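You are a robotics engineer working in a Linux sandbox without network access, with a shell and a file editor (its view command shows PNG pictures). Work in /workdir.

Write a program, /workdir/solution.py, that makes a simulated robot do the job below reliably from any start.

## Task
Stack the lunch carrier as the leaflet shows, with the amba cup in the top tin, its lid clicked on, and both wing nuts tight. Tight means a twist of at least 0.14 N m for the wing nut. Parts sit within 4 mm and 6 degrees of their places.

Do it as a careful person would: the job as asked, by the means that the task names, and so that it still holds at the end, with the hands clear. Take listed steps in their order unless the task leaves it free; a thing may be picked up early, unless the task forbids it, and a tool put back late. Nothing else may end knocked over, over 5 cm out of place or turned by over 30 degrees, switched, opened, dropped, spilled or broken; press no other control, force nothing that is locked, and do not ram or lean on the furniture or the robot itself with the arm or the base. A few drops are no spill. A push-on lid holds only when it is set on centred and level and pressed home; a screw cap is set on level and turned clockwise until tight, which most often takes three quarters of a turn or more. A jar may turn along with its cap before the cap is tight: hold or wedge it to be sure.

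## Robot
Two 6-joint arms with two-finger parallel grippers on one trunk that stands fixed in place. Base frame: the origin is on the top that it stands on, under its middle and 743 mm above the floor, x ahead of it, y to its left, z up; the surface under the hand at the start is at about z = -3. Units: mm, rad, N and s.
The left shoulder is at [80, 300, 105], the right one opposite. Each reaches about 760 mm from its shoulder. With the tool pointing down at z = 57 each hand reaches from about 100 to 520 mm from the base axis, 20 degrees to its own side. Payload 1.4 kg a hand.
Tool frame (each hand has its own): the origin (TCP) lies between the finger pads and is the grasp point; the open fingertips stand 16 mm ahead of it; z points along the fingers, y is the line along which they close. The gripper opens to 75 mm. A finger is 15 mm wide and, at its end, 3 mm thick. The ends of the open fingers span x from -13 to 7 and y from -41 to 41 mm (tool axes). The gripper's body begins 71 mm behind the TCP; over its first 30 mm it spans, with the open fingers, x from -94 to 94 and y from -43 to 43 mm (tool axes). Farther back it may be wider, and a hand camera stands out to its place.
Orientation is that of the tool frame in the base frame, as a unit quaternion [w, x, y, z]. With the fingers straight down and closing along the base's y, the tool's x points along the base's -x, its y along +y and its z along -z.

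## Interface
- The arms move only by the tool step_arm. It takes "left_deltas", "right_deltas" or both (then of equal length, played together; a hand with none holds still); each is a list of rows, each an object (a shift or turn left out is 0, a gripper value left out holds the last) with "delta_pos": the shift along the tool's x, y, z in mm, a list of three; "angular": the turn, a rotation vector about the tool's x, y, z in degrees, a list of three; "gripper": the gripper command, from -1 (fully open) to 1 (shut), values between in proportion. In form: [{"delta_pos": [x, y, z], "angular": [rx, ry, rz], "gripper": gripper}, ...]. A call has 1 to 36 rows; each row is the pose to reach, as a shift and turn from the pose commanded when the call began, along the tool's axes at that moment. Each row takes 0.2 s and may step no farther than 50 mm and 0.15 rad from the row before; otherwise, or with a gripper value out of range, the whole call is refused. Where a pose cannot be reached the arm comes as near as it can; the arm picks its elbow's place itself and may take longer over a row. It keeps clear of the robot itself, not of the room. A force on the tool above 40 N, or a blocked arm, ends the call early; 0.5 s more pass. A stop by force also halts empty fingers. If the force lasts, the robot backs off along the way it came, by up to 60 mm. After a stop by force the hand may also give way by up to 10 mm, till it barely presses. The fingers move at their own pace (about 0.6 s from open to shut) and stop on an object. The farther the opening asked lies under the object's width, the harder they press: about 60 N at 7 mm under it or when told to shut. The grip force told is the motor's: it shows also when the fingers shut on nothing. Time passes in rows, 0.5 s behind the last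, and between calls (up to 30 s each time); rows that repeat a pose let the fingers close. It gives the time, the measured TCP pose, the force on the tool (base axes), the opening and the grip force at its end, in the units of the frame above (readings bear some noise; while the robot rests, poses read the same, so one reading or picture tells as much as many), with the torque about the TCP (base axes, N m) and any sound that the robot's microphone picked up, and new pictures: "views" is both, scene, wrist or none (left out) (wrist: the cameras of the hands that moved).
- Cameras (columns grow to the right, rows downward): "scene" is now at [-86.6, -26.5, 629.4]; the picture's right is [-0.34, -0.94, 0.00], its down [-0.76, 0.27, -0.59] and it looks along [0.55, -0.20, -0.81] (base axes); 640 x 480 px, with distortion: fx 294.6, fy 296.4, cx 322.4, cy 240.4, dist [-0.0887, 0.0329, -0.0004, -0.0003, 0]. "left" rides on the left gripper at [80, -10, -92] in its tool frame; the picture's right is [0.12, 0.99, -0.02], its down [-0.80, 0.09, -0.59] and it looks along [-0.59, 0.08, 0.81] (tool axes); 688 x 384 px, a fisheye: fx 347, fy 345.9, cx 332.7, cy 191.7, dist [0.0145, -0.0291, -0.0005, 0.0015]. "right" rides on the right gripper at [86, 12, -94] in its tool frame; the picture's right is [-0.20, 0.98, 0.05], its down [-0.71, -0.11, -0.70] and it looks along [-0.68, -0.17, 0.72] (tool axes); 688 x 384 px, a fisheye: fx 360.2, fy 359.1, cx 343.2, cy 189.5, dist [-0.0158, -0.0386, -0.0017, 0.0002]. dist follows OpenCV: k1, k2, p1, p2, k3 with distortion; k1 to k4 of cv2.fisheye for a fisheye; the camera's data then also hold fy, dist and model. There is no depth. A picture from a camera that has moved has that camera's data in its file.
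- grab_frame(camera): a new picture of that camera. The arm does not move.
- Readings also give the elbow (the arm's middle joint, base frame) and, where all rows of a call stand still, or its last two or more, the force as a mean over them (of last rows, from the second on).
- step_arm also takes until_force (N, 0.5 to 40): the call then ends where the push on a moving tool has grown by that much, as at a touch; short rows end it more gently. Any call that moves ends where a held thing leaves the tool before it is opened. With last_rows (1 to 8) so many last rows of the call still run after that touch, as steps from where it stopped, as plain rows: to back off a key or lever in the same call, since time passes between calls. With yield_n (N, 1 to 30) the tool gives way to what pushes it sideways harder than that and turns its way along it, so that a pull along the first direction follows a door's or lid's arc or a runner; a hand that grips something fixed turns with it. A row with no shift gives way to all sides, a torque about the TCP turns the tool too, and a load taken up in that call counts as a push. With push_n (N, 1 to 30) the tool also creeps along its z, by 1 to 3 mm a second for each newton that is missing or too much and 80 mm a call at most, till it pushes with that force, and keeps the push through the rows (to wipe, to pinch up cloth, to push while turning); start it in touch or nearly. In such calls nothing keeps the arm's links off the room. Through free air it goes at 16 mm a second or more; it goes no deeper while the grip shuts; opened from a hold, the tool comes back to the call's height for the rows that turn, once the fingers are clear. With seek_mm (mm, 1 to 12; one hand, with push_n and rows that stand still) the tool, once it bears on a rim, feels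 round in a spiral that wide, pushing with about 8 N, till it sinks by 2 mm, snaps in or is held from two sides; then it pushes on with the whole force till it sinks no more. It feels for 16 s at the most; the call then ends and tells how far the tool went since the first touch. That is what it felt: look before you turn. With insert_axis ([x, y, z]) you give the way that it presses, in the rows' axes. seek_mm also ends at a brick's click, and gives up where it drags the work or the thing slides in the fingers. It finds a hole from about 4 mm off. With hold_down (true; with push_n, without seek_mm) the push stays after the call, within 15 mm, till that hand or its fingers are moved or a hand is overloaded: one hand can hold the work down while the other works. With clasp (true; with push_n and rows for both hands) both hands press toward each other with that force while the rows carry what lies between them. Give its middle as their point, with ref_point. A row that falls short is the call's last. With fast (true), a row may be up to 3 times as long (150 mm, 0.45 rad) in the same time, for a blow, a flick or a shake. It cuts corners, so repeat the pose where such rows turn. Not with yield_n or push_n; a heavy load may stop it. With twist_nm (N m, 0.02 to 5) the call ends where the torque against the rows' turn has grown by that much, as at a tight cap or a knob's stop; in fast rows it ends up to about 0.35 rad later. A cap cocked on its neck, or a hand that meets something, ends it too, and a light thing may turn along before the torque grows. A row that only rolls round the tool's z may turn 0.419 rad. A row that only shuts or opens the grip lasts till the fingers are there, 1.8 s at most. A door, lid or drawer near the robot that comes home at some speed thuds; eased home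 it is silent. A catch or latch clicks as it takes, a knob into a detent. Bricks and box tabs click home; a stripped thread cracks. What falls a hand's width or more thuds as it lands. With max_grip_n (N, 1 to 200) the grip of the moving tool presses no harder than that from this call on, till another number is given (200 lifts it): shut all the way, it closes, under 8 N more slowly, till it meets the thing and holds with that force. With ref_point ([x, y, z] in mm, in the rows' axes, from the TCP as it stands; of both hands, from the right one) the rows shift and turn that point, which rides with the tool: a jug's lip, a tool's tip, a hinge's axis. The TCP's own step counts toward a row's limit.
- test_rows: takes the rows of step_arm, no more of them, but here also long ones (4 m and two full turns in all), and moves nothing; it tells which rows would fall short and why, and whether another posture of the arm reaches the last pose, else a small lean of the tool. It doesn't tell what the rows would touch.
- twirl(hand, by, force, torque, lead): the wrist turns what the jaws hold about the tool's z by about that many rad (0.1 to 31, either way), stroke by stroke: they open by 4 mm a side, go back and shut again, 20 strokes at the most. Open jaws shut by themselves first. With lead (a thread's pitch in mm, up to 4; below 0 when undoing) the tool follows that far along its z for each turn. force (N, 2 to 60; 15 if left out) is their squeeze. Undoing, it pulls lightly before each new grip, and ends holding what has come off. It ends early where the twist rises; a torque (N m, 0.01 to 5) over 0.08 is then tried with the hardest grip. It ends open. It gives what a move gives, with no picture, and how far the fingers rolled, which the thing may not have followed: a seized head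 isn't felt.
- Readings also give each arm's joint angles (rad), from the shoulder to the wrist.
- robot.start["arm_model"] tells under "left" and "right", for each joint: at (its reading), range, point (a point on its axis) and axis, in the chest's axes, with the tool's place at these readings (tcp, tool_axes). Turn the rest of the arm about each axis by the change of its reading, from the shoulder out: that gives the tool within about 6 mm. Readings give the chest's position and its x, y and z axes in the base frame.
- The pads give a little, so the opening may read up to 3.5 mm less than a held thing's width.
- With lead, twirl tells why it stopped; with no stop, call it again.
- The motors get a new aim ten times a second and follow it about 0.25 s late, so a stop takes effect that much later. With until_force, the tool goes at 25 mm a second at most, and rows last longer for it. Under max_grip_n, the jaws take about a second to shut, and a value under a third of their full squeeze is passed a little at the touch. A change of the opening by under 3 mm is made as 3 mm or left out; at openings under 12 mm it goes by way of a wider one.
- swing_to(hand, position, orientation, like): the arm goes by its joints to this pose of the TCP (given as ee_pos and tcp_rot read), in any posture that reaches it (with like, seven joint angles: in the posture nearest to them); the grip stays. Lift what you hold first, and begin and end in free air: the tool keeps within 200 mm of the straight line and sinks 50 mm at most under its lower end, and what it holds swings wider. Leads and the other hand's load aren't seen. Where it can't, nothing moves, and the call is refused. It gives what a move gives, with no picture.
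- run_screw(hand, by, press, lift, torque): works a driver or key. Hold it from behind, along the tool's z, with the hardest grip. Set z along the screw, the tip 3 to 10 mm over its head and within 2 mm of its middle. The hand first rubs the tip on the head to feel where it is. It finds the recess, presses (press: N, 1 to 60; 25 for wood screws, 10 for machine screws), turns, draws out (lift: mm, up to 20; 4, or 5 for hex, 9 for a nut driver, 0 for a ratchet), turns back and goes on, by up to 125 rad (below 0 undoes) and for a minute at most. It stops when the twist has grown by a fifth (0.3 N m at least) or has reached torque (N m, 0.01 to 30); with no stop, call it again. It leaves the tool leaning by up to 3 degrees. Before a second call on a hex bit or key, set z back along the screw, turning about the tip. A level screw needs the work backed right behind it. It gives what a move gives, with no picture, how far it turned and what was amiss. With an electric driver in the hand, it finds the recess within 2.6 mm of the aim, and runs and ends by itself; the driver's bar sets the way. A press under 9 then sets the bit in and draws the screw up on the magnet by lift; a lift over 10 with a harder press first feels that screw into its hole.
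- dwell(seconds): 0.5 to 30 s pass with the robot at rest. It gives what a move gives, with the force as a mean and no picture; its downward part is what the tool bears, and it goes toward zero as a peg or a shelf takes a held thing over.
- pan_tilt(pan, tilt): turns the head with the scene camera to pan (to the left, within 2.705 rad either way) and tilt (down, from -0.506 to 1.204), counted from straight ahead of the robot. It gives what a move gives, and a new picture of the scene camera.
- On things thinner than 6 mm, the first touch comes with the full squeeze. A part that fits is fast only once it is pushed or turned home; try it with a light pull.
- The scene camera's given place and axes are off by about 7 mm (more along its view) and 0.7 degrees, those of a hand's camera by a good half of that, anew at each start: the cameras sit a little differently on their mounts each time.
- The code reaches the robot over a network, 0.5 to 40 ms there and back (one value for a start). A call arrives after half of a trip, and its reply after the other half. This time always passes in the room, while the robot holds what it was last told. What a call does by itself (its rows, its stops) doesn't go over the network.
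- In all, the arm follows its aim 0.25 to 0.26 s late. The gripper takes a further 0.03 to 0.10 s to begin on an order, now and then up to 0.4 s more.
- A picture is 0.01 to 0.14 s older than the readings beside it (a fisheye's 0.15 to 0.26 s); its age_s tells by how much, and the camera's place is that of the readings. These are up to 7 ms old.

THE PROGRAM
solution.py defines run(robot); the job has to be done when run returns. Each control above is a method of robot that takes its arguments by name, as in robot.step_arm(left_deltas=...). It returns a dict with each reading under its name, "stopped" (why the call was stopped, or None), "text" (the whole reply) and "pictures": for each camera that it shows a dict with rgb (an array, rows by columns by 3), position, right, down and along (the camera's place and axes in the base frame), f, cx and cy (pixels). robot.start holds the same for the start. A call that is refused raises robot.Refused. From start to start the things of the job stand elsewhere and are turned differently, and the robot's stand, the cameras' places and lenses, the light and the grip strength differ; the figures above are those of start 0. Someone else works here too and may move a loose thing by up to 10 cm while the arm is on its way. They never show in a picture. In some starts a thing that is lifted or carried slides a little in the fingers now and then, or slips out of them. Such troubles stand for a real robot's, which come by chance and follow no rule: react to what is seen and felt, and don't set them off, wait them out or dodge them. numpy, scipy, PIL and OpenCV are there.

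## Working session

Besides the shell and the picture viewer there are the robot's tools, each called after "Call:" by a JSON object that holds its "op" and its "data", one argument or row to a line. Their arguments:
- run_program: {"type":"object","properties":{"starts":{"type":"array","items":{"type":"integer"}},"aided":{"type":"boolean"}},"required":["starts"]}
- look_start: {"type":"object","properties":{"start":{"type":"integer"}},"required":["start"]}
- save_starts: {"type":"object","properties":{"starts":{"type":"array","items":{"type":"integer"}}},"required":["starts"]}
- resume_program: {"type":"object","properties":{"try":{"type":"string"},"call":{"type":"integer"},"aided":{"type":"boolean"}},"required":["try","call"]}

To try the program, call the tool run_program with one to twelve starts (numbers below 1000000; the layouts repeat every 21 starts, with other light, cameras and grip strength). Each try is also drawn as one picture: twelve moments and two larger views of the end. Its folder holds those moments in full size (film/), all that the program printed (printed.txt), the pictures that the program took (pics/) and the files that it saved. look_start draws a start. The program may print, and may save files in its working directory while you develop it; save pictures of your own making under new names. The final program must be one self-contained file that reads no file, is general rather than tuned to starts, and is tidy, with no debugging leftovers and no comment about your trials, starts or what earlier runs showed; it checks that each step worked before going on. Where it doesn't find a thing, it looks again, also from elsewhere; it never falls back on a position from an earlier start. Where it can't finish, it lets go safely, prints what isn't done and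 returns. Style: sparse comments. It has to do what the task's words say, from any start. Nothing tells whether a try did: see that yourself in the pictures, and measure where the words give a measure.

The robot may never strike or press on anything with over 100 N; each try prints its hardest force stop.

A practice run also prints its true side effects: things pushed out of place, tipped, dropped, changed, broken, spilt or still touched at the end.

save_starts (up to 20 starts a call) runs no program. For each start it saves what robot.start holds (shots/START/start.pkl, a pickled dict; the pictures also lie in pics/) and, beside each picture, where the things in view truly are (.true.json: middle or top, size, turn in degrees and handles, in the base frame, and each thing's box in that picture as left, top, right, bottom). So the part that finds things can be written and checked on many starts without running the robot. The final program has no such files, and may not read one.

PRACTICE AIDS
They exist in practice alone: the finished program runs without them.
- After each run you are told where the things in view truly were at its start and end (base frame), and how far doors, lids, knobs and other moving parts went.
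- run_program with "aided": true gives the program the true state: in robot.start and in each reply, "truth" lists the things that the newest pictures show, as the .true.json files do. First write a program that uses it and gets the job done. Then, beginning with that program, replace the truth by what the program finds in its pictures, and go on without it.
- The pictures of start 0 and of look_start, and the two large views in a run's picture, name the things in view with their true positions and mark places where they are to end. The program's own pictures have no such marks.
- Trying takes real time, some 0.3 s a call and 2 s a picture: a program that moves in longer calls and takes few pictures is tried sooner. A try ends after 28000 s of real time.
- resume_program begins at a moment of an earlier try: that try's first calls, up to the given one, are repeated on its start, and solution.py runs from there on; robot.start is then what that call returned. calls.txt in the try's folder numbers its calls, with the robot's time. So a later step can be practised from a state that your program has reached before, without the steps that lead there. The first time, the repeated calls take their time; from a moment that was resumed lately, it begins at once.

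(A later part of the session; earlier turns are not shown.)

```bash
cd /workdir/src; cat 5_plan* 6_rig* 7_grips*
```

```text
# Room to move

OPEN = 75.0
MUST_STAY_LEVEL = TINS + ("cup", "frame")


class Trouble(Exception):
    """A step that did not go as planned."""


class Lost(Trouble):
    """A part that is not where it was thought to be."""


def balls(a, b, count, radius):
    return np.c_[np.linspace(a, b, count), np.full(count, radius)]


FINGER = np.vstack([balls((7 - r, r, z), (max(z - 21, -85) + r, r, z), count, r) for z, r, count in (
    (14.5, 1.5, 3), (9, 2, 3), (2, 2.7, 3), (-8, 3.7, 4), (-20, 5, 4), (-33, 7.3, 4), (-47, 10, 4), (-60, 12, 4))])
PALM = np.vstack([balls((-80, y, -80), (-4, y, -80), 5, 12) for y in (-31, 0, 31)] + [
    balls((-84, 0, -100), (-44, 0, -100), 2, 16), balls((-44, 0, -110), (-44, 0, -185), 4, 34)])
LIMBS = (balls((0, 0, 70), (0, 0, 264), 5, 48), balls((10, 0, 45), (245, 0, 60), 6, 46),
         balls((28, 0, -30), (60, 0, -74), 2, 36))
TRUNK = np.vstack([balls((-62, 0, 20), (-90, 0, 620), 12, 70), balls((0, 0, 105), (0, 0, 150), 2, 50)]
                  + [balls((60, y, 10), (60, y, 105), 2, 66) for y in (300, -300)]
                  + [balls((x, y - 75, -5), (x, y + 75, -5), 5, 40) for x in (45, 75) for y in (300, -300)])


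class Space:
    WIDEST_BOARD = 445

    def __init__(self, world):
        self.world, self.board, self.rng = world, None, np.random.default_rng(0)
        self.sides = -640.0, 640.0

    def widen(self):
        """Other work may stand beyond the stretch of table on which the parts lie."""
        across = np.array([self.world.pose(name)[1, 3] for name in self.world.parent])
        self.sides = min([self.sides[0], *(across - 110)]), max([self.sides[1], *(across + 110)])

    def hand_balls(self, hand, gap):
        mount = self.world.mount[hand]
        camera = apply(mount, (0, 0, -13))
        fingers = [(FINGER + (0, gap / 2, 0, 0)) * (1, s, 1, 1) for s in (1, -1)]
        out = np.vstack([*fingers, PALM, balls((-10, 0, -120), camera, 6, 9), [*camera, 21]])
        out[:, 3] += 0.03 * norm(out[:, :3] - 16 * UP)
        return out

    def arm_balls(self, hand, q, gap=None):
        frames = self.world.stand(hand) @ links(hand, q + self.world.joint_error(hand, q))
        groups = [*zip(frames, LIMBS), (frames[-1], self.hand_balls(hand, self.world.gap[hand] if gap is None else gap))]
        return (np.concatenate([apply(frame, group[:, :3]) for frame, group in groups], -2),
                np.concatenate([group[:, 3] for _, group in groups]), frames[-1])

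    def distance(self, points, skip=(), moved=None, table=True):
        """From points to the nearest part or piece of furniture; moved gives other poses for parts."""
        world, flat = self.world, points.reshape(-1, 3)
        x, y, z = flat.T
        beyond = np.maximum(np.min([y - self.sides[0], self.sides[1] - y], 0), z - 300)
        far = np.minimum(np.min([z - world.table + (4 if table else 100), 790 - x, beyond], 0), 100)
        for name in world.parent.keys() - set(skip):
            local = apply(inv(moved[name] if moved and name in moved else world.pose(name)), flat) / world.scale
            shell = PARTS[name].shell
            near = np.nonzero(((local > shell.min(0) - 90) & (local < shell.max(0) + 90)).all(-1))[0]
            far[near] = np.minimum(far[near], PARTS[name].distance(local[near]) * world.scale)
        if self.board:
            place, half = self.board
            x, y, z = apply(inv(place), flat).T
            far = np.minimum(far, np.max([np.abs(x) - half, (0.59 * z - y) / 1.16 - 8, y - 205, z - 290], 0))
        return far.reshape(points.shape[:-1])

    def clearance(self, hand, q, gap=None, skip=(), moved=None, cargo=True, other=None):
        """The least gap round the arm and its load, for each posture; other: where the other arm will be."""
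        world, name = self.world, self.world.held(hand)
        points, radii, tool = self.arm_balls(hand, q, gap)
        if name and cargo:
            shell = apply(tool @ world.relative(name, hand), PARTS[name].shell * world.scale)
            points, radii = np.concatenate([points, shell], -2), np.r_[radii, np.ones(shell.shape[-2])]
        far = self.distance(points, (*skip, name), moved)
        partner = OTHER[hand]
        beside, size, _ = self.arm_balls(partner, np.reshape(world.q[partner] if other is None else other, (-1, 6)))
        big = size > 9
        robot = np.vstack([np.c_[beside[:, big].reshape(-1, 3), np.tile(size[big] + 20, len(beside))], TRUNK])
        squares = (points ** 2).sum(-1)[..., None] + (robot[:, :3] ** 2).sum(-1) - 2 * points @ robot[:, :3].T
        body = (np.sqrt(np.abs(squares)) - robot[:, 3]).min(-1)
        body[..., :3] = 100
        return (np.minimum(far, body) - radii).min(-1)

    def fits(self, hand, tools, room=0.12, **options):
        """Clearance at each tool pose; very low where the joints have no room."""
        q = self.world.joints(hand, tools)
        ok = joint_room(q) > room
        out = np.full(ok.shape, -1e3)
        if ok.any():
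            out[ok] = np.concatenate([self.clearance(hand, part, **options)
                                      for part in np.array_split(q[ok], ok.sum() // 200 + 1)])
        return out

    def find_board(self):
        """Fit the leaflet's foot line; its ends may be hidden, but no part lies under it."""
        points = self.world.board_points[:, :2]
        if len(points) < 20:
            return
        a, b = points[self.rng.integers(len(points), size=(2, 300))]
        across = (b - a)[:, ::-1] * (1, -1) / (norm(b - a)[:, None] + 1e-9)
        inside = (np.abs(((points - a[:, None]) * across[:, None]).sum(-1)) < 12) & (norm(b - a) > 40)[:, None]
        points = points[inside[inside.sum(-1).argmax()]]
        if len(points) < 20:
            return
        middle = points.mean(0)
        back = np.linalg.svd(points - middle, full_matrices=False)[2][1]
        place = pose((*middle, self.world.table), rot(2, bearing(back * np.sign(back @ middle)) - np.pi / 2))
        low, high = np.percentile((points - middle) @ place[:2, 0], (0.5, 99.5))
        hidden = max(self.WIDEST_BOARD - (high - low), 0) + 8
        x, y, _ = apply(inv(place), np.reshape([self.world.pose(name)[:3, 3] for name in self.world.parent], (-1, 3))).T
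        low, high = (end + s * np.clip(np.min(s * (x - end) - 45, where=(y > 0) & (s * x > 0), initial=hidden), 5, hidden)
                     for end, s in ((low, -1), (high, 1)))
        self.board = place @ pose(((low + high) / 2, 0, 0)), (high - low) / 2

    def route(self, hand, goal, gap=None, margin=22):
        """Postures that lead from here to the goal: trees grow from both ends until they meet."""
        world, name, rng = self.world, self.world.held(hand), self.rng
        ends = np.array([world.q[hand], goal])
        if joint_room(goal) < 0:
            raise Trouble("out of reach")
        gap = max(world.gap[hand], gap or 0)
        least, tools = self.clearance(hand, ends, gap) - 2, world.tool(hand, ends)
        upright = world.relative(name, hand)[:3, 2] if name in MUST_STAY_LEVEL else None
        level = None if upright is None else min(np.cos(0.16), (tools[:, 2, :3] @ upright).min() - 0.004)
        room = min(0.06, joint_room(ends).min() - 0.01)

        def free(q):
            need = np.minimum(margin, (least + 70 * np.abs(q[:, None] - ends).max(-1)).min(-1))
            ok = joint_room(q) > room
            if level:
                ok &= world.tool(hand, q)[:, 2, :3] @ upright > level
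            if ok.any():
                ok[ok] = self.clearance(hand, q[ok], gap) >= need[ok]
            return ok

        def line(a, b):
            return np.linspace(a, b, int(np.abs(a - b).max() / 0.03) + 3)

        def grow(tree, target):
            branch = min(tree, key=lambda path: norm((path[-1] - target) * (2, 2, 2, 1, 1, 0.6)))
            postures = line(branch[-1], target)
            ok = free(postures)
            tree.append(branch + [target if ok.all() else postures[ok.argmin() * 3 // 4]])
            return ok.all()

        def targets():
            yield ends[0]
            for lift in (40, 100, 180):
                yield from world.joints(hand, raised(lift) @ tools[::-1])
            for reach in (0.4, 0.7, 1, 1, 1.5, 1.5):
                size = reach * rng.random((500, 1))
                step = size * rng.normal(size=(500, 6)) * spread(130, (0, 0, 1) if level else (0.5, 0.5, 1))
                step[:, 2] += 100 * size[:, 0]
                swing = pose(arm_base(hand)) @ spun(size[:, 0] * rng.normal(size=500)) @ pose(-arm_base(hand))
                tries = world.joints(hand, swing @ shifted(tools[rng.integers(2, size=500)], step))
                yield from tries[free(tries)][:50]

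        trees = [[ends[0]]], [[ends[1]]]
        for count, target in enumerate(targets()):
            if joint_room(target) > room:
                grow(trees[count % 2], target)
                if grow(trees[1 - count % 2], trees[count % 2][-1][-1]):
                    break
        else:
            raise Trouble("no free way for the %s arm" % hand)
        corners = trees[0][-1] + trees[1][-1][::-1]
        path = np.vstack([line(a, b)[::-4][::-1] for a, b in zip(corners, corners[1:])] + [goal])
        short = [ends[0]]
        while len(path):
            far = next((i for i in range(len(path) - 1, 0, -1) if free(line(short[-1], path[i])).all()), 0)
            short, path = short + [path[far]], path[far + 1:]
        return np.array(short)

    def viewpoint(self, hand, points, distance, elevation=(0.5, 1.2), across=None, other=None):
        """A tool pose from which the hand's camera sees the points, if possible at right angles to across."""
        world, rng, count = self.world, self.rng, 20000
        points = np.reshape(points, (-1, 3))
        far = distance * rng.uniform(1, 1.5, count) ** 2
        axes = aim(rng.uniform(-np.pi, np.pi, count), np.pi / 2 - rng.uniform(*elevation, count))
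        eyes = pose(points.mean(0) - axes[..., 2] * far[:, None], axes @ rot(2, rng.uniform(-np.pi, np.pi, count))
                    @ rot(0, rng.uniform(-0.32, -0.08, count)) @ rot(1, rng.uniform(-0.3, 0.3, count)))
        tools = eyes @ inv(world.camera(hand)) @ world.pose(hand)
        q = world.joints(hand, tools)
        cost = 2 * far / distance + 0.3 * norm(q - world.q[hand])
        if across is not None:
            cost += 3 * (axes[..., 2] @ across / norm(across)) ** 2
        cost += 20 * (~world.lens[hand].shows(apply(inv(eyes), points), 50)).mean(-1)
        within, best = np.nonzero(joint_room(q) > 0.12)[0], []
        for batch in np.array_split(within[np.argsort(cost[within])], 12):
            best += [*batch[self.fits(hand, tools[batch], gap=OPEN, other=other) > 20]]
            if len(best) > 40:
                break
        if not best:
            raise Trouble("no place to look from")
        partner = OTHER[hand]
        screens, size, _ = self.arm_balls(partner, world.q[partner] if other is None else np.reshape(other, (-1, 6))[0])
        rays = eyes[best, None, None, :3, 3] + np.linspace(0.1, 0.85, 16)[:, None] * (
            points[:, None] - eyes[best, None, None, :3, 3])
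        gaps, nearest = cKDTree(screens).query(rays)
        hidden = ((gaps < size[nearest] + 3) | (self.distance(rays, (world.held(partner),)) < 0)).any(-1)
        return tools[best[np.argmin(cost[best] + 5 * hidden.mean(-1))]]

# Moving the arms

def parked(hand):
    return pose((250, 480 * SIDE[hand], 230), aim(0.75 * SIDE[hand], 0.6))


class Rig:
    FRICTION = np.array([4, 13, 14, 14, 13, 12]) * 1e-3
    STIFFNESS = np.array([80, 80, 80, 40, 10, 10.0])
    JUMP = np.array([2.5, 3.5, 2.5, 2.2, 2.2, 3]) * 1e-3
    SUBSETS = (np.arange(64)[:, None] >> np.arange(6)) & 1

    def __init__(self, robot):
        self.robot, self.world, self.reply = robot, World(robot.start), robot.start
        self.space = Space(self.world)
        self.command = {hand: fk(hand, self.world.q[hand]) for hand in SIDE}
        self.lead = {hand: np.outer((-1, 1), self.FRICTION) for hand in SIDE}
        self.sounds = ""

    def note(self, reply):
        self.reply = reply
        self.world.read(reply)
        self.sounds += "".join(line for line in reply["text"].splitlines() if line.startswith("heard"))
        return reply

    def heard(self, *words):
        return any(word in self.sounds for word in words)

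    def look(self, *cameras):
        """Take pictures; tells how much of each part they showed."""
        views = [self.world.see(camera, self.robot.grab_frame(camera=camera)["pictures"][camera]) for camera in cameras]
        return {name: sum(view[name] for view in views) for name in PARTS}

    def gaze(self, pan, tilt):
        reply = self.robot.pan_tilt(pan=float(np.clip(pan, -2.7, 2.7)), tilt=float(np.clip(tilt, 0.3, 1.2)))
        return self.world.see("scene", self.note(reply)["pictures"]["scene"])

    def face(self, point):
        way = point - self.world.head[:3, 3]
        return self.gaze(bearing(way), np.arctan2(-way[2], norm(way[:2])))

    def anchor(self, hand):
        """Command the pose outright, as rows count from the commanded pose and that cannot be read."""
        tool = raised(10) @ fk(hand, self.world.q[hand])
        orientation = np.roll(Rotation.from_matrix(tool[:3, :3]).as_quat(), 1)
        self.note(self.robot.swing_to(hand=hand, position=tool[:3, 3].tolist(), orientation=orientation.tolist()))
        self.command[hand] = tool

    def sag(self, hand, q):
        return gravity(hand, q, self.world.load(hand))[1] / self.STIFFNESS

    def send(self, hand, postures, gap=None, **options):
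        tools = [self.command[hand]]
        if np.isnan(postures).any():
            raise Trouble("out of reach")
        for tool in fk(hand, np.clip(postures, JOINT_LOW + 0.01, JOINT_HIGH - 0.01)):
            tools += [*straight(tools[-1], tool, 48, 0.145)]
        for first in range(1, len(tools), 36):
            part = np.array(tools[first:first + 36])
            steps = step_between(pose(), inv(self.command[hand]) @ part)
            rows = [{"delta_pos": s[:3].tolist(), "angular": np.degrees(s[3:]).tolist()} for s in steps]
            if gap is not None:
                rows[0]["gripper"] = float(np.clip(1 - 2 * gap / OPEN, -1, 1))
            reply = self.note(self.robot.step_arm(**{hand + "_deltas": rows}, **options))
            self.command[hand] = part[-1]
            if reply["stopped"] or "out of reach" in reply["text"]:
                self.command[hand] = fk(hand, self.world.q[hand])
                if not options.keys() & {"until_force", "twist_nm"}:
                    raise Trouble(reply["stopped"] or "the %s arm fell short" % hand)
                break
        return self.reply

    def follow(self, hand, postures, rest=2, learn=False, **options):
        """Pass through these readings, commanding each joint ahead by what its friction takes."""
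        start, lead = self.world.q[hand], self.lead[hand]
        way, reached = np.zeros(postures.shape), start
        for i, posture in enumerate(postures):
            way[i] = np.sign(posture - reached) * (np.abs(posture - reached) > 0.0015)
            reached = np.where(way[i] != 0, posture, reached)
        commands = postures - self.sag(hand, postures) + lead.mean(0) + way * (lead[1] - lead[0]) / 2
        reply = self.send(hand, np.vstack([commands] + [commands[-1]] * rest), **options)
        if learn and not reply["stopped"]:
            short = np.clip(postures[-1] - self.world.q[hand], -0.012, 0.012)
            stuck = np.abs(self.world.q[hand] - start) < 0.3 * np.abs(postures[-1] - start)
            short = np.where(stuck & (way[-1] != 0), way[-1] * np.maximum(np.abs(short), 0.004), short)
            lead += short * np.where(way[-1] == [[-1], [1]], 0.6, 0.25 * (way[-1] != 0))
        return reply

    def past_slack(self, hand, postures):
        """The readings that bring the links where these would without the gears' play."""
        world = self.world
        steps = postures - world.q[hand]
        play = np.maximum(world.x[world.slot[hand, "play"]], 0)
        return postures + play * (world.slack[hand] * np.abs(np.clip(steps / 0.002, -1, 1)) + np.clip(steps / 0.002, -1, 1))

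    def slide(self, hand, tool, mm=12, rad=0.07, learn=False, **options):
        postures = self.world.joints(hand, straight(self.world.pose(hand), tool, mm, rad))
        if joint_room(postures).min() < -0.02:
            raise Trouble("out of reach")
        return self.follow(hand, self.past_slack(hand, postures), learn=learn, **options)

    def nudge(self, hand, step, point, tolerance, **options):
        """Make a small step about the point with as few joints as will do, since each one moves by jerks."""
        q = self.world.q[hand]
        jac, wish = self.world.jacobian(hand, point) / tolerance[:, None], step / tolerance
        used = jac * self.SUBSETS[:, None]
        moves = np.linalg.solve(used.swapaxes(1, 2) @ used + 100 * np.eye(6), (wish @ used)[..., None])[..., 0]
        cost = norm(wish - moves @ jac.T) ** 2 + self.SUBSETS @ (norm(jac.T) * self.JUMP) ** 2
        move = moves[1 + cost[1:].argmin()]
        move = np.sign(move) * np.maximum(np.abs(move), 0.002)
        return self.follow(hand, self.past_slack(hand, q + move[None]), learn=True, **options)

    def push(self, hand, force):
        """Bear on what the fingertips touch, by commanding each joint beyond it as far as its stiffness needs."""
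        q = self.world.q[hand]
        torques = jacobian(hand, q, apply(fk(hand, q), 16 * UP))[:3].T @ force / 1e3
        goal = q + torques / self.STIFFNESS + np.tanh(torques / self.STIFFNESS / 0.02) * self.FRICTION
        return self.send(hand, np.vstack([np.linspace(ik(hand, self.command[hand]), goal, 4)[1:], goal, goal]))

    def travel(self, hand, tool, gap=None, rest=3, **options):
        route = self.space.route(hand, self.world.joints(hand, tool), gap, **options)
        pace, postures = 0.7 if self.world.held(hand) else 1.0, []
        for a, b in zip(route, route[1:]):
            fine = np.linspace(a, b, 100)
            tools = fk(hand, fine)
            steps = step_between(tools[:-1], tools[1:])
            rows = np.max([norm(steps[:, :3]) / 42, norm(steps[:, 3:]) / 0.13,
                           np.abs(np.diff(fine, axis=0)).max(-1) / 0.16], 0).cumsum() / pace
            marks = np.r_[np.arange(1, rows[-1] - 0.5), max(rows[-1] - 0.3, rows[-1] / 2), rows[-1]]
            postures += [*(a + np.outer(np.interp(marks, np.r_[0, rows], np.linspace(0, 1, 100)), b - a))]
        return self.follow(hand, np.array(postures), rest, gap=gap)

    def jaws(self, hand, gap, **options):
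        self.send(hand, ik(hand, self.command[hand])[None].repeat(2, 0), gap, **options)
        return self.world.gap[hand]

    def withdraw(self, hand, direction, distance=40):
        """Go straight that way, as far as the joints allow."""
        tool = self.world.pose(hand)
        path = straight(tool, pose(direction * max(distance, 0)) @ tool, 5, 1)
        count = np.argmin([*(joint_room(self.world.joints(hand, path)) > 0), False])
        if count:
            self.slide(hand, path[count - 1])

    def park(self, hand):
        if norm((parked(hand) - self.world.pose(hand))[:3, 3]) > 40:
            self.travel(hand, parked(hand), rest=1)

    def park_both(self):
        with suppress(Trouble):
            self.park("left")
        self.park("right")
        self.park("left")

# Grips

BEST_GRIP = 33
SWEET_SPOT = np.array([320.0, 0.0])


class Grip:
    """Tool poses on a part, as (way of holding, turn by which the part looks the same)."""

    def __init__(self, ways, turns, width, spare, force, seat_turns=None):
        self.place, self.axes, self.depth, self.cost = (np.array(column, float) for column in zip(*ways))
        self.turns, self.seat_turns = (spun(np.arange(n) * 2 * np.pi / n) for n in (turns, seat_turns or turns))
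        self.width, self.spare, self.force = width, spare, force

    def tools(self, scale, seated=False):
        return (self.seat_turns if seated else self.turns) @ (pose(self.place * scale, self.axes) @ raised(-self.depth))[:, None]


def round_grip(z, width, force):
    ways = [((0, 0, z), aim(0, lean), 11, 4 * abs(lean - 0.35)) for lean in np.arange(0.0, 0.85, 0.1)]
    return Grip(ways, 24, width, 18, force)


TIN_GRIP = Grip([(rot(2, side * angle) @ (0, side * TIN_RADIUS, 42), aim(side * angle, lean), 10, 6 * abs(lean - 0.5))
                 for side in (1, -1) for angle in np.arange(-1.0, 1.05, 0.2) for lean in np.arange(0.35, 1.05, 0.13)],
                2, 3, 22, 200)
NUT_GRIP = Grip([((0, 0, WING_Z), rot(0, -np.pi / 2) @ aim(heading, lean), 12.5, 3 * abs(lean))
                 for heading in (np.pi / 2, -np.pi / 2) for lean in np.arange(-0.6, 0.75, 0.1)], 1, 32, 16, 40, 36)
GRIPS = {
    "frame": Grip([((ROD_X, 0, z), aim(heading, lean), 4, abs(lean - 1.2) + z / 100) for z in (85, 130, 175)
                   for heading in (1.3, 1.6, 1.9, -1.3, -1.6, -1.9) for lean in (1.05, 1.2, 1.35)], 2, 5.6, 34, 200),
    **dict.fromkeys(TINS, TIN_GRIP), **dict.fromkeys(NUTS, NUT_GRIP),
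    "cup": round_grip(20, 42, 25), "cap": round_grip(7.5, 49, 20), "lid": round_grip(23, 25, 200),
    "handle": Grip([((0, 0, GRIP_Z), aim(np.pi / 2, lean), 6, 3 * abs(lean - 0.6))
                    for lean in np.arange(0.2, 1.0, 0.1)], 2, 16, 24, 200),
}


Seat = namedtuple("Seat", "base x z entry")
SEATS = {  # on which part each one ends, where, and the height at which it first meets its guide
    **{name: Seat("frame", 0, PLATE_TOP + i * TIN_PITCH, ROD_TOP - EAR_Z + EAR_HALF) for i, name in enumerate(TINS)},
    "cup": Seat("cream", 0, 7, 14), "cap": Seat("cup", 0, 21, 27), "lid": Seat("cream", 0, 41, 46),
    "handle": Seat("frame", 0, 203, ROD_TOP),
    NUTS[0]: Seat("frame", ROD_X, ROD_TOP - 4.7, ROD_TOP), NUTS[1]: Seat("frame", -ROD_X, ROD_TOP - 4.7, ROD_TOP),
}
```

```bash
cd /workdir/src; cat 8_handling*
```

```text
# Finding, taking and setting down

class Handler:
    def __init__(self, robot):
        self.rig = Rig(robot)
        self.world, self.space = self.rig.world, self.rig.space
        self.setbacks = 0

    def sweep(self, pans=(-1.15, -0.4, 0.4, 1.15), tilt=0.95):
        """Look over the table with the head; tells how well each part was seen at best."""
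        views = [self.rig.gaze(pan, tilt) for pan in pans]
        self.space.find_board()
        self.space.widen()
        return {name: max(view[name] for view in views) for name in PARTS}

    def survey(self):
        self.sweep()
        for hand in SIDE:
            self.rig.anchor(hand)
            self.rig.look(hand)
        self.rig.park_both()
        self.sweep()

    def inspect(self, point, distance):
        hand = "left" if point[1] > 0 else "right"
        self.rig.park(OTHER[hand])
        self.rig.travel(hand, self.space.viewpoint(hand, point, distance, (0.9, 1.45)), OPEN)
        return self.rig.look(hand)

    def search(self, name):
        """Find a loose part anew: with the head, else with the hands from where it was last seen outward."""
        world = self.world
        last = world.pose(name)[:2, 3] if name in world.parent else np.array([300.0, 0.0])
        self.rig.park_both()
        world.forget(name)
        if self.sweep(np.linspace(-1.3, 1.3, 5) + self.space.rng.uniform(-0.2, 0.2))[name] > 1.5:
            return
        spots = np.mgrid[130:600:190, -600:601:200].reshape(2, -1).T
        spots = [last, *spots[np.argsort(norm(spots - last))]]
        for _ in range(40):
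            if not spots:
                break
            guess = world.pose(name)[:2, 3] if name in world.parent else None
            with suppress(Trouble):
                if guess is None:
                    self.inspect(np.r_[spots.pop(0), world.table], 280)
                elif self.inspect(np.r_[guess, world.table], 200)[name] > 1.2:
                    return
            if guess is not None:
                world.forget(name)
        raise Trouble("the %s is nowhere to be seen" % name)

    def opening(self, name):
        return GRIPS[name].width * self.world.scale + GRIPS[name].spare

    def holds(self, name, hand):
        width = GRIPS[name].width * self.world.scale
        return max(width - 6, 0.7) < self.world.gap[hand] < width + 4

    def grip_scores(self, name, hand, place, lifts=(0, 50), seated=False):
        """How good each grip is with the part at this place; below zero where it will not do."""
        tools = place @ GRIPS[name].tools(self.world.scale, seated)
        away = ik(OTHER[hand], parked(OTHER[hand]))
        clear = self.space.fits(hand, tools, gap=self.opening(name), moved={name: place}, other=away)
        room = np.min([joint_room(self.world.joints(hand, raised(lift) @ tools)) for lift in lifts], 0)
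        score = BEST_GRIP + np.minimum(clear - 6, 0) + 25 * np.minimum(room - 0.25, 0) - GRIPS[name].cost[:, None]
        return np.where((clear > 0) & (room > 0.1), score, -1e3)

    def lift_for(self, name):
        """How far the part has to rise to come free."""
        if self.world.parent[name] == "table":
            return 50.0
        return (SEATS[name].entry - SEATS[name].z) * self.world.scale + 20

    def take_scores(self, name, hand):
        """The scores where the part lies, shuffled a little after setbacks so that other grips get their turn."""
        scores = self.grip_scores(name, hand, self.world.pose(name), (0, self.lift_for(name)))
        return scores - 2 * self.setbacks * self.space.rng.random(scores.shape)

    def close_in(self, hand, target, cameras):
        rig, world = self.rig, self.world
        rig.slide(hand, target(), 5, learn=True)
        for _ in range(4):
            rig.look(*cameras)
            step = step_between(world.pose(hand) @ raised(12), target() @ raised(12))
            if norm(step[:3]) < 1.8:
                break
            rig.nudge(hand, step, apply(world.pose(hand), 12 * UP), spread(1, 0.03))

    def pick(self, name, hand, grip):
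        rig, world = self.rig, self.world
        planned, lift, loose = world.pose(name) @ grip, self.lift_for(name), world.parent[name] == "table"

        def target():
            tools = world.pose(name) @ GRIPS[name].turns @ grip
            return tools[norm(step_between(planned, tools)[:, 3:]).argmin()]

        rig.park(OTHER[hand])
        rig.travel(hand, raised(min(lift, 50)) @ planned, self.opening(name))
        world.doubt(name, on_table(4, 0.05))
        for height in (22, 10, 0):
            seen, change = rig.look(hand)[name], step_between(planned, target())
            if seen < 0.6 and height == 22:
                raise (Lost if loose else Trouble)("the %s is not to be seen" % name)
            if norm(change[:3]) > 25 or norm(change[3:]) > 0.35:
                raise Trouble("the %s lies otherwise than expected" % name)
            if height:
                rig.slide(hand, raised(height) @ target())
        self.close_in(hand, target, (hand,))
        rig.jaws(hand, 0, max_grip_n=GRIPS[name].force)
        if not self.holds(name, hand):
            rig.jaws(hand, self.opening(name))
            world.doubt(name, on_table(8, 0.3))
            raise Trouble("the fingers missed the %s" % name)
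        world.attach(name, hand, spread(3, 0.06))
        rig.look(hand)
        rig.slide(hand, raised(lift) @ world.pose(hand))
        world.doubt(name, spread(1, 0.03))
        rig.look(hand)
        self.check_hold(name, hand)

    def check_hold(self, name, hand):
        if not self.holds(name, hand):
            raise Trouble("the %s slipped" % name)

    def best_turn(self, name, hand, place, turns, lifts):
        """The turn of the held part at which the arm has most room at this place."""
        tools = place @ turns @ self.world.relative(hand, name)
        room = np.min([joint_room(self.world.joints(hand, raised(lift) @ tools)) for lift in lifts], 0)
        away = ik(OTHER[hand], parked(OTHER[hand]))
        clear = self.space.fits(hand, tools, 0.03, gap=self.opening(name), cargo=False, other=away)
        score = np.minimum(clear, 12) + 40 * np.minimum(room, 0.3) - 1e3 * (room < 0.03)
        if score.max() < -3:
            raise Trouble("no room to set the %s down" % name)
        return turns[score.argmax()]

    def bring(self, name, hand, place, **options):
        return self.rig.slide(hand, place @ self.world.relative(hand, name), **options)

    def release(self, name, hand, parent):
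        rig, world = self.rig, self.world
        world.attach(name, parent, spread(2, 0.03))
        rig.follow(hand, world.q[hand][None])
        rig.jaws(hand, self.opening(name) - 4)

    def set_down(self, name, hand, place):
        rig, world = self.rig, self.world
        place = place @ self.best_turn(name, hand, place, GRIPS[name].turns, (0, 50))
        rig.travel(hand, raised(50) @ place @ world.relative(hand, name))
        for height in (10, -2):
            world.doubt(name, spread(1.5, 0.04))
            rig.look(hand)
            self.bring(name, hand, raised(height) @ place, mm=max(height, 4))
        self.release(name, hand, "table")
        world.settle(name, 4, 0.1)
        rig.withdraw(hand, -world.pose(hand)[:3, 2] if name == "frame" else UP)
        rig.look(hand)

    def free_places(self, name, centre, count):
        """Resting poses with room round them, at random but mostly near the centre."""
        world, rng, part = self.world, self.space.rng, PARTS[name]
        spots = centre + rng.normal(size=(1500, 2)) * np.linspace(20, 200, 1500)[:, None]
        places = pose(np.c_[spots, np.full(1500, world.table)], rot(2, rng.uniform(-np.pi, np.pi, 1500))) @ part.rest
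        outline = apply(places, part.shell * world.scale) * (1, 1, 0) + (world.table + 8) * UP
        gaps = self.space.distance(outline, (name,), table=False).min(-1)
        bases = np.min([norm(spots - arm_base(hand)[:2]) for hand in SIDE], 0)
        return places[(gaps > 35) & (bases > 220) & (np.abs(spots - (330, 0)) < (190, 600)).all(-1)][:count]

    def shift(self, name, places, worth):
        """Carry the part to the best of the places that a hand can bring it to."""
        take = {hand: self.take_scores(name, hand) for hand in SIDE}
        best = 0.0, None
        for i in np.argsort(worth)[::-1]:
            if worth[i] + 2 * BEST_GRIP < best[0]:
                break
            for hand in (hand for hand in SIDE if take[hand].max() > 0):
                scores = take[hand] + self.grip_scores(name, hand, places[i]).max(-1)[:, None] + worth[i]
                if scores.max() > best[0]:
                    best = scores.max(), (hand, np.unravel_index(scores.argmax(), scores.shape), places[i])
        if not best[1]:
            raise Lost("there is no way to move the %s" % name)
        hand, grip, place = best[1]
        self.pick(name, hand, GRIPS[name].tools(self.world.scale)[grip])
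        self.set_down(name, hand, place)

    def stage(self, name, later):
        """Move the part to where a hand can take it in a way that suits its seat."""
        places = self.free_places(name, (300, self.world.pose(name)[1, 3] / 2), 60)
        worth = [max((self.grip_scores(name, hand, place).max(-1) + later[hand]).max() for hand in SIDE)
                 for place in places]
        self.shift(name, places, np.maximum(worth, 10 - norm(places[:, :2, 3] - (300, 0)) / 50))

    def take(self, name, later):
        """Pick the part up, given each hand's scores at the seat for the ways of holding it. Tells the hand."""
        for _ in range(4):
            scores = np.array([self.take_scores(name, hand) + later[hand][:, None] for hand in SIDE])
            if scores.max() > 0:
                side, way, spin = np.unravel_index(scores.argmax(), scores.shape)
                hand = list(SIDE)[side]
                self.pick(name, hand, GRIPS[name].tools(self.world.scale)[way, spin])
                return hand
            self.stage(name, later)
        raise Trouble("no grip suits the %s" % name)

    def put_aside(self, name, hand):
        """Set a held part on the table, as near as there is room."""
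        world = self.world
        places = self.free_places(name, world.pose(name)[:2, 3], 300)
        tools = places @ world.relative(hand, name)
        fits = [self.space.fits(hand, raised(lift) @ tools, gap=self.opening(name), cargo=False) for lift in (2, 50)]
        if np.min(fits, 0).max() < 0:
            raise Trouble("no room to put the %s aside" % name)
        self.set_down(name, hand, places[np.argmax(np.min(fits, 0) >= 0)])
```

```bash
cd /workdir/src; cat 9_job*
```

```text
# The job

class Job(Handler):
    TIGHT, TWIST_STOP = 0.22, 0.2
    STROKE_GAP = 44

    def __init__(self, robot):
        super().__init__(robot)
        self.clicked = False
        self.turned = dict.fromkeys(NUTS, 0.0)

    def upright(self, name):
        place = self.world.pose(name)
        return pose(place[:3, 3], rot(2, bearing(place[:3, 0])))

    def seat(self, name):
        return pose(np.array([SEATS[name].x, 0, SEATS[name].z]) * self.world.scale)

    def goal(self, name, above=0.0):
        return raised(above) @ self.upright(SEATS[name].base) @ self.seat(name)

    def entry(self, name):
        return (SEATS[name].entry - SEATS[name].z) * self.world.scale

    def seat_scores(self, name):
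        entry = self.entry(name)
        return {hand: self.grip_scores(name, hand, self.goal(name), (0, entry / 2, entry + 20), True).max(-1)
                for hand in SIDE}

    def site_worth(self, site):
        """How well the hands could build the carrier and turn its nuts with the frame here; 100 at best."""
        world, worth = self.world, 100 - norm(site[:2, 3] - SWEET_SPOT) / 20
        with world.supposing():
            world.lay("frame", site[:3, 3], bearing(site[:3, 0]), 1, 0.01)
            for name in SEATS:
                hands = sum(scores.max() > 25 for scores in self.seat_scores(name).values())
                worth *= (0.5, 0.98, 1)[hands]
                world.put(name, SEATS[name].base, self.seat(name), spread(1, 0.01))
            for name in NUTS:
                sweep = max(self.strokes(name, hand)[1].max() for hand in SIDE)
                worth *= np.interp(sweep, (1.3, 1.65, 1.9), (0.5, 0.94, 1))
        return worth

    def place_frame(self):
        """Leave the frame where both hands can work on it, or carry it to such a place."""
        for enough in (85, 72, 60):
            if self.site_worth(self.upright("frame")) > enough:
                return
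            places = self.free_places("frame", SWEET_SPOT, 200)
            hunch = norm(places[:, :2, 3] - SWEET_SPOT) + 60 * np.abs(places[:, 0, 0])
            places = places[np.argsort(hunch)[:40]]
            worth = np.array([self.site_worth(place) for place in places])
            if self.site_worth(self.upright("frame")) > max(worth.max() - 6, 60):
                return
            self.shift("frame", places, worth)

    def guides(self, name):
        """The points of a part that have to meet the frame's."""
        if name in TINS + ("handle",):
            z = EAR_Z - EAR_HALF if name in TINS else 0
            return np.array([(ROD_X, 0, z), (-ROD_X, 0, z)]) * self.world.scale
        return np.zeros((1, 3))

    def offsets(self, name, place):
        guides = self.guides(name)
        return min((apply(self.world.pose(name), guides) - apply(place, ends) for ends in (guides, guides[::-1])),
                   key=np.linalg.norm)

    def sits(self, name):
        off = self.offsets(name, self.goal(name))
        return norm(off[:, :2]).max() < 4 and abs(off[:, 2].mean()) < 3.5 and self.world.pose(name)[2, 2] > np.cos(0.1)

    def watch(self, hand, points, tools, elevation):
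        """Bring the other hand's camera to bear on the points while this hand passes through the tool poses."""
        helper, world = OTHER[hand], self.world
        postures = world.joints(hand, tools)
        postures = np.vstack([postures[joint_room(postures) > -0.1], world.q[hand]])
        eye = (tools[0] @ world.mount[hand])[:3, 3]
        self.rig.travel(helper, self.space.viewpoint(helper, points, 150, elevation, points.mean(0) - eye, postures), OPEN)

    def align(self, name, hand, target, within):
        """Look and nudge until the held part's guides stand over their places; target gives the part's pose."""
        rig, world = self.rig, self.world
        centre = pose(self.guides(name).mean(0))
        tolerance = spread((0.5, 0.5, 1.5), (0.03, 0.03, 0.008 if len(self.guides(name)) > 1 else 0.2))
        for attempt in range(14):
            world.doubt(name, spread(0.15, 0.003))
            rig.look(hand, OTHER[hand])
            self.check_hold(name, hand)
            off = self.offsets(name, target())
            if norm(off[:, :2]).max() < within + 0.05 * attempt and np.abs(off[:, 2]).max() < 2.5:
                return
            rig.nudge(hand, step_between(world.pose(name) @ centre, target() @ centre),
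                      (world.pose(name) @ centre)[:3, 3], tolerance)

    def present(self, name, hand):
        """Hold the part just over its guides, in view of both hands. Gives its pose at any height over the seat."""
        rig, world = self.rig, self.world
        entry = self.entry(name)
        spin = self.best_turn(name, hand, self.goal(name), GRIPS[name].seat_turns, (0, entry / 2, entry + 20))

        def target(above):
            return self.goal(name, above) @ spin

        start = entry + (50 if name == "cup" else 20)
        rig.travel(hand, target(start) @ world.relative(hand, name))
        tools = np.array([target(z) for z in (entry, start, entry / 2, 0)]) @ world.relative(hand, name)
        elevation = (0.7, 1.2) if name in ("cup", "cap") else (0.25, 0.7)
        self.watch(hand, apply(target(entry), self.guides(name)), tools, elevation)
        world.doubt("frame", on_table(3, 0.03))
        world.doubt(name, spread(2, 0.04))
        rig.look(hand, OTHER[hand])
        self.bring(name, hand, target(entry + 8), mm=6, learn=True)
        return target

    def entered(self, name, hand, mouth):
        self.world.doubt("frame", spread((0.5, 0.5, 0.1), 0.004))
        self.world.doubt(name, spread(0.5, 0.02))
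        self.rig.look(hand, OTHER[hand])
        off = self.offsets(name, mouth())
        return off[:, 2].max() < -min(2.5, self.entry(name) / 2) and norm(off[:, :2]).max() < 4

    def feel_round(self, name, hand, place):
        """Circle a little while bearing lightly on the guides."""
        circle = ring(1.0, 0, 13)[[*range(12)] * 2 + [0]] * np.interp(np.arange(25), (0, 4, 20, 24), (0.5, 1.5, 2.5, 0))[:, None]
        tools = pose(circle) @ place @ self.world.relative(hand, name)
        self.rig.follow(hand, self.world.joints(hand, tools))

    def insert(self, name, hand):
        rig, world = self.rig, self.world
        target, entry = self.present(name, hand), self.entry(name)
        inside = entry - min(7, entry + 2)
        for _ in range(6):
            self.align(name, hand, partial(target, entry + 4), 0.8)
            self.bring(name, hand, target(inside), mm=3)
            if self.entered(name, hand, partial(target, entry)):
                break
            self.feel_round(name, hand, target(inside))
            if self.entered(name, hand, partial(target, entry)):
                break
            self.bring(name, hand, target(entry + 6), mm=5)
        else:
            raise Trouble("the %s does not go on" % name)
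        for height in [*np.arange(entry - 25, 8, -25), 4, -2] if inside > 0 else []:
            if height < inside:
                self.bring(name, hand, target(height), mm=6)
                world.doubt("frame", spread((1, 1, 0.1), (0.005, 0.005, 0.02)))
                world.doubt(name, spread(0.5, 0.02))
                rig.look(hand, OTHER[hand])
        self.release(name, hand, SEATS[name].base)
        world.settle("frame", 2, 0.02)
        if name in NUTS:
            world.thread(name)
        rig.withdraw(hand, UP)
        rig.look(hand, OTHER[hand])

    def stack(self, name):
        world = self.world
        if world.parent[name] != SEATS[name].base or not self.sits(name):
            if name == "cap":
                self.clear_cap()
            hand = self.take(name, self.seat_scores(name))
            self.rig.face(self.goal(name)[:3, 3])
            self.rig.sounds = ""
            self.insert(name, hand)
        if not self.sits(name):
            raise Trouble("the %s does not sit in its place" % name)

    def clear_cap(self):
        for nut in NUTS:
            if self.world.parent.get(nut) == "table" and self.world.on_cap(apply(self.world.pose(nut), 8 * UP)):
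                self.stage(nut, self.seat_scores(nut))

    def press_cap(self):
        """Press the middle of the cap with the fingertips, harder and harder until it snaps on."""
        rig, world = self.rig, self.world
        headings, leans = np.arange(24) * np.pi / 12, np.arange(0, 0.8, 0.08)[:, None]
        tips = pose(9.4 * world.scale * UP, aim(headings, leans)) @ pose((-4, 0, -16))
        place = world.pose("cap")[:3, 3]
        hand = min(SIDE, key=lambda hand: norm(world.pose(hand)[:3, 3] - place))
        clear = np.min([self.space.fits(hand, pose(place + lift * UP) @ tips, 0.15, gap=14, skip=("cap", "cup"))
                        for lift in (0, 25)], 0)
        tip = tips[np.unravel_index((np.minimum(clear, 10) - 20 * leans).argmax(), clear.shape)]

        def target(above):
            return pose(world.pose("cap")[:3, 3] + above * UP) @ tip

        rig.jaws(hand, 14)
        rig.travel(hand, target(25), margin=8)
        rig.look(hand, OTHER[hand])
        self.close_in(hand, partial(target, 5), (hand, OTHER[hand]))
        rig.slide(hand, target(-2), 3)
        for force in (8, 14, 20, 26, 32):
            snapped = rig.heard("snap", "click")
            rig.push(hand, -force * UP)
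            if snapped:
                break
        rig.follow(hand, world.q[hand][None])
        rig.withdraw(hand, UP)
        world.doubt("cap", spread(2, 0.05))
        rig.look(hand, OTHER[hand])

    def close_cup(self):
        self.stack("cap")
        self.press_cap()
        if not self.rig.heard("snap", "click"):
            raise Trouble("the cap has not clicked on")

    def strokes(self, name, hand):
        """Grips on a nut by lean and by heading in steps of five degrees, and how far each can be turned."""
        headings, leans = -np.arange(72) * np.pi / 36, np.arange(0.4, 0.9, 0.08)[:, None]
        grips = pose(13 * self.world.scale * UP, aim(headings, leans)) @ raised(-9)
        away = ik(OTHER[hand], parked(OTHER[hand]))
        clear = self.space.fits(hand, self.upright(name) @ grips, 0.07, gap=self.STROKE_GAP, skip=(name,), other=away) > 1
        return grips, np.cumprod([np.roll(clear, -i, 1) for i in range(25)], 0)[1:].sum(0) * np.pi / 36

    def stroke(self, name, hand, pace):
        """Grip the nut across its wings or its hub and turn it on. Tells the twist that it bore at the end."""
        rig, world = self.rig, self.world
        grips, sweeps = (table[:, ::18] for table in self.strokes(name, hand))
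        best = np.unravel_index((sweeps - 0.02 * np.arange(len(sweeps))[:, None]).argmax(), sweeps.shape)
        grip, angle = grips[best], sweeps[best]
        rig.travel(hand, raised(16) @ self.upright(name) @ grip, self.STROKE_GAP, margin=5)
        rig.look(hand, OTHER[hand])
        self.close_in(hand, lambda: self.upright(name) @ grip, (hand, OTHER[hand]))
        rig.jaws(hand, 0, max_grip_n=200)
        axis = self.upright(name)
        world.attach(name, hand, spread(1.5, 0.1))
        twist = self.wind(name, hand, axis, angle, pace)
        rig.follow(hand, world.q[hand][None])
        rig.jaws(hand, self.STROKE_GAP)
        world.thread(name)
        world.doubt("frame", on_table(3, 0.04))
        rig.look(hand, OTHER[hand])
        rig.slide(hand, raised(16) @ world.pose(hand))
        return twist

    def wind(self, name, hand, axis, angle, pace):
        rig, world = self.rig, self.world
        tools = axis @ spun(-np.linspace(0, angle, int(angle / pace) + 2)[1:]) @ inv(axis) @ world.pose(hand)
        reply = rig.follow(hand, rig.past_slack(hand, world.joints(hand, tools)))
        self.turned[name] += angle
        return reply[hand + "_moment"][2]

    def take_post(self, name):
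        """Choose the hand that can turn the nut farthest, and set the other one to watch."""
        hand = max(SIDE, key=lambda hand: self.strokes(name, hand)[1].max())
        grips, sweeps = self.strokes(name, hand)
        tools = self.upright(name) @ grips[(sweeps > 0) | (np.roll(sweeps, 1, 1) > 0)]
        tools = np.roll(tools, len(tools) // 2, 0)[::len(tools) // 25 + 1]
        self.rig.park_both()
        self.watch(hand, self.upright(name)[None, :3, 3], np.vstack([tools, raised(16) @ tools[::3]]), (0.3, 1.0))
        return hand

    def tighten(self, name):
        hand = self.take_post(name)
        for _ in range(40):
            if self.stroke(name, hand, 0.1) > self.TIGHT:
                return
        raise Trouble("the %s does not come tight" % name)

    def recover(self):
        """After trouble: find out what became of a held part, and clear the hands."""
        rig, world = self.rig, self.world
        for hand in SIDE:
            name = world.held(hand)
            if name and self.holds(name, hand):
                if name in SEATS and norm((world.pose(name) - self.goal(name))[:2, 3]) < 40:
                    rig.withdraw(hand, UP, (self.goal(name, self.entry(name) + 20) - world.pose(name))[2, 3])
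                rig.park(OTHER[hand])
                self.put_aside(name, hand)
            elif name:
                rig.jaws(hand, self.opening(name))
                world.settle(name, 30, 0.5)
        rig.park_both()
        self.sweep()

    def persist(self, name, action):
        """Do a step, starting it over from a fresh look where it goes wrong."""
        trouble = None
        for self.setbacks in range(8):
            try:
                if trouble:
                    self.recover()
                if name not in self.world.parent or isinstance(trouble, Lost) and self.world.parent[name] == "table":
                    self.search(name)
                elif self.world.parent[name] == "table":
                    self.rig.face(self.world.pose(name)[:3, 3])
                return action()
            except Trouble as error:
                trouble = error
        raise trouble

    def steps(self):
        yield "standing the frame within reach", "frame", self.place_frame
        for name in SEATS:
            yield "fitting the " + name, name, self.close_cup if name == "cap" else partial(self.stack, name)
        for name in NUTS:
            yield "tightening the " + name, name, partial(self.tighten, name)


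def run(robot):
    job = Job(robot)
    steps = list(job.steps())
    try:
        job.survey()
        while steps:
            job.persist(*steps[0][1:])
            steps.pop(0)
    except Trouble as trouble:
        print("Stopped: %s. Not done: %s." % (trouble, ", ".join(step[0] for step in steps)))
    with suppress(Trouble):
        job.recover()
```

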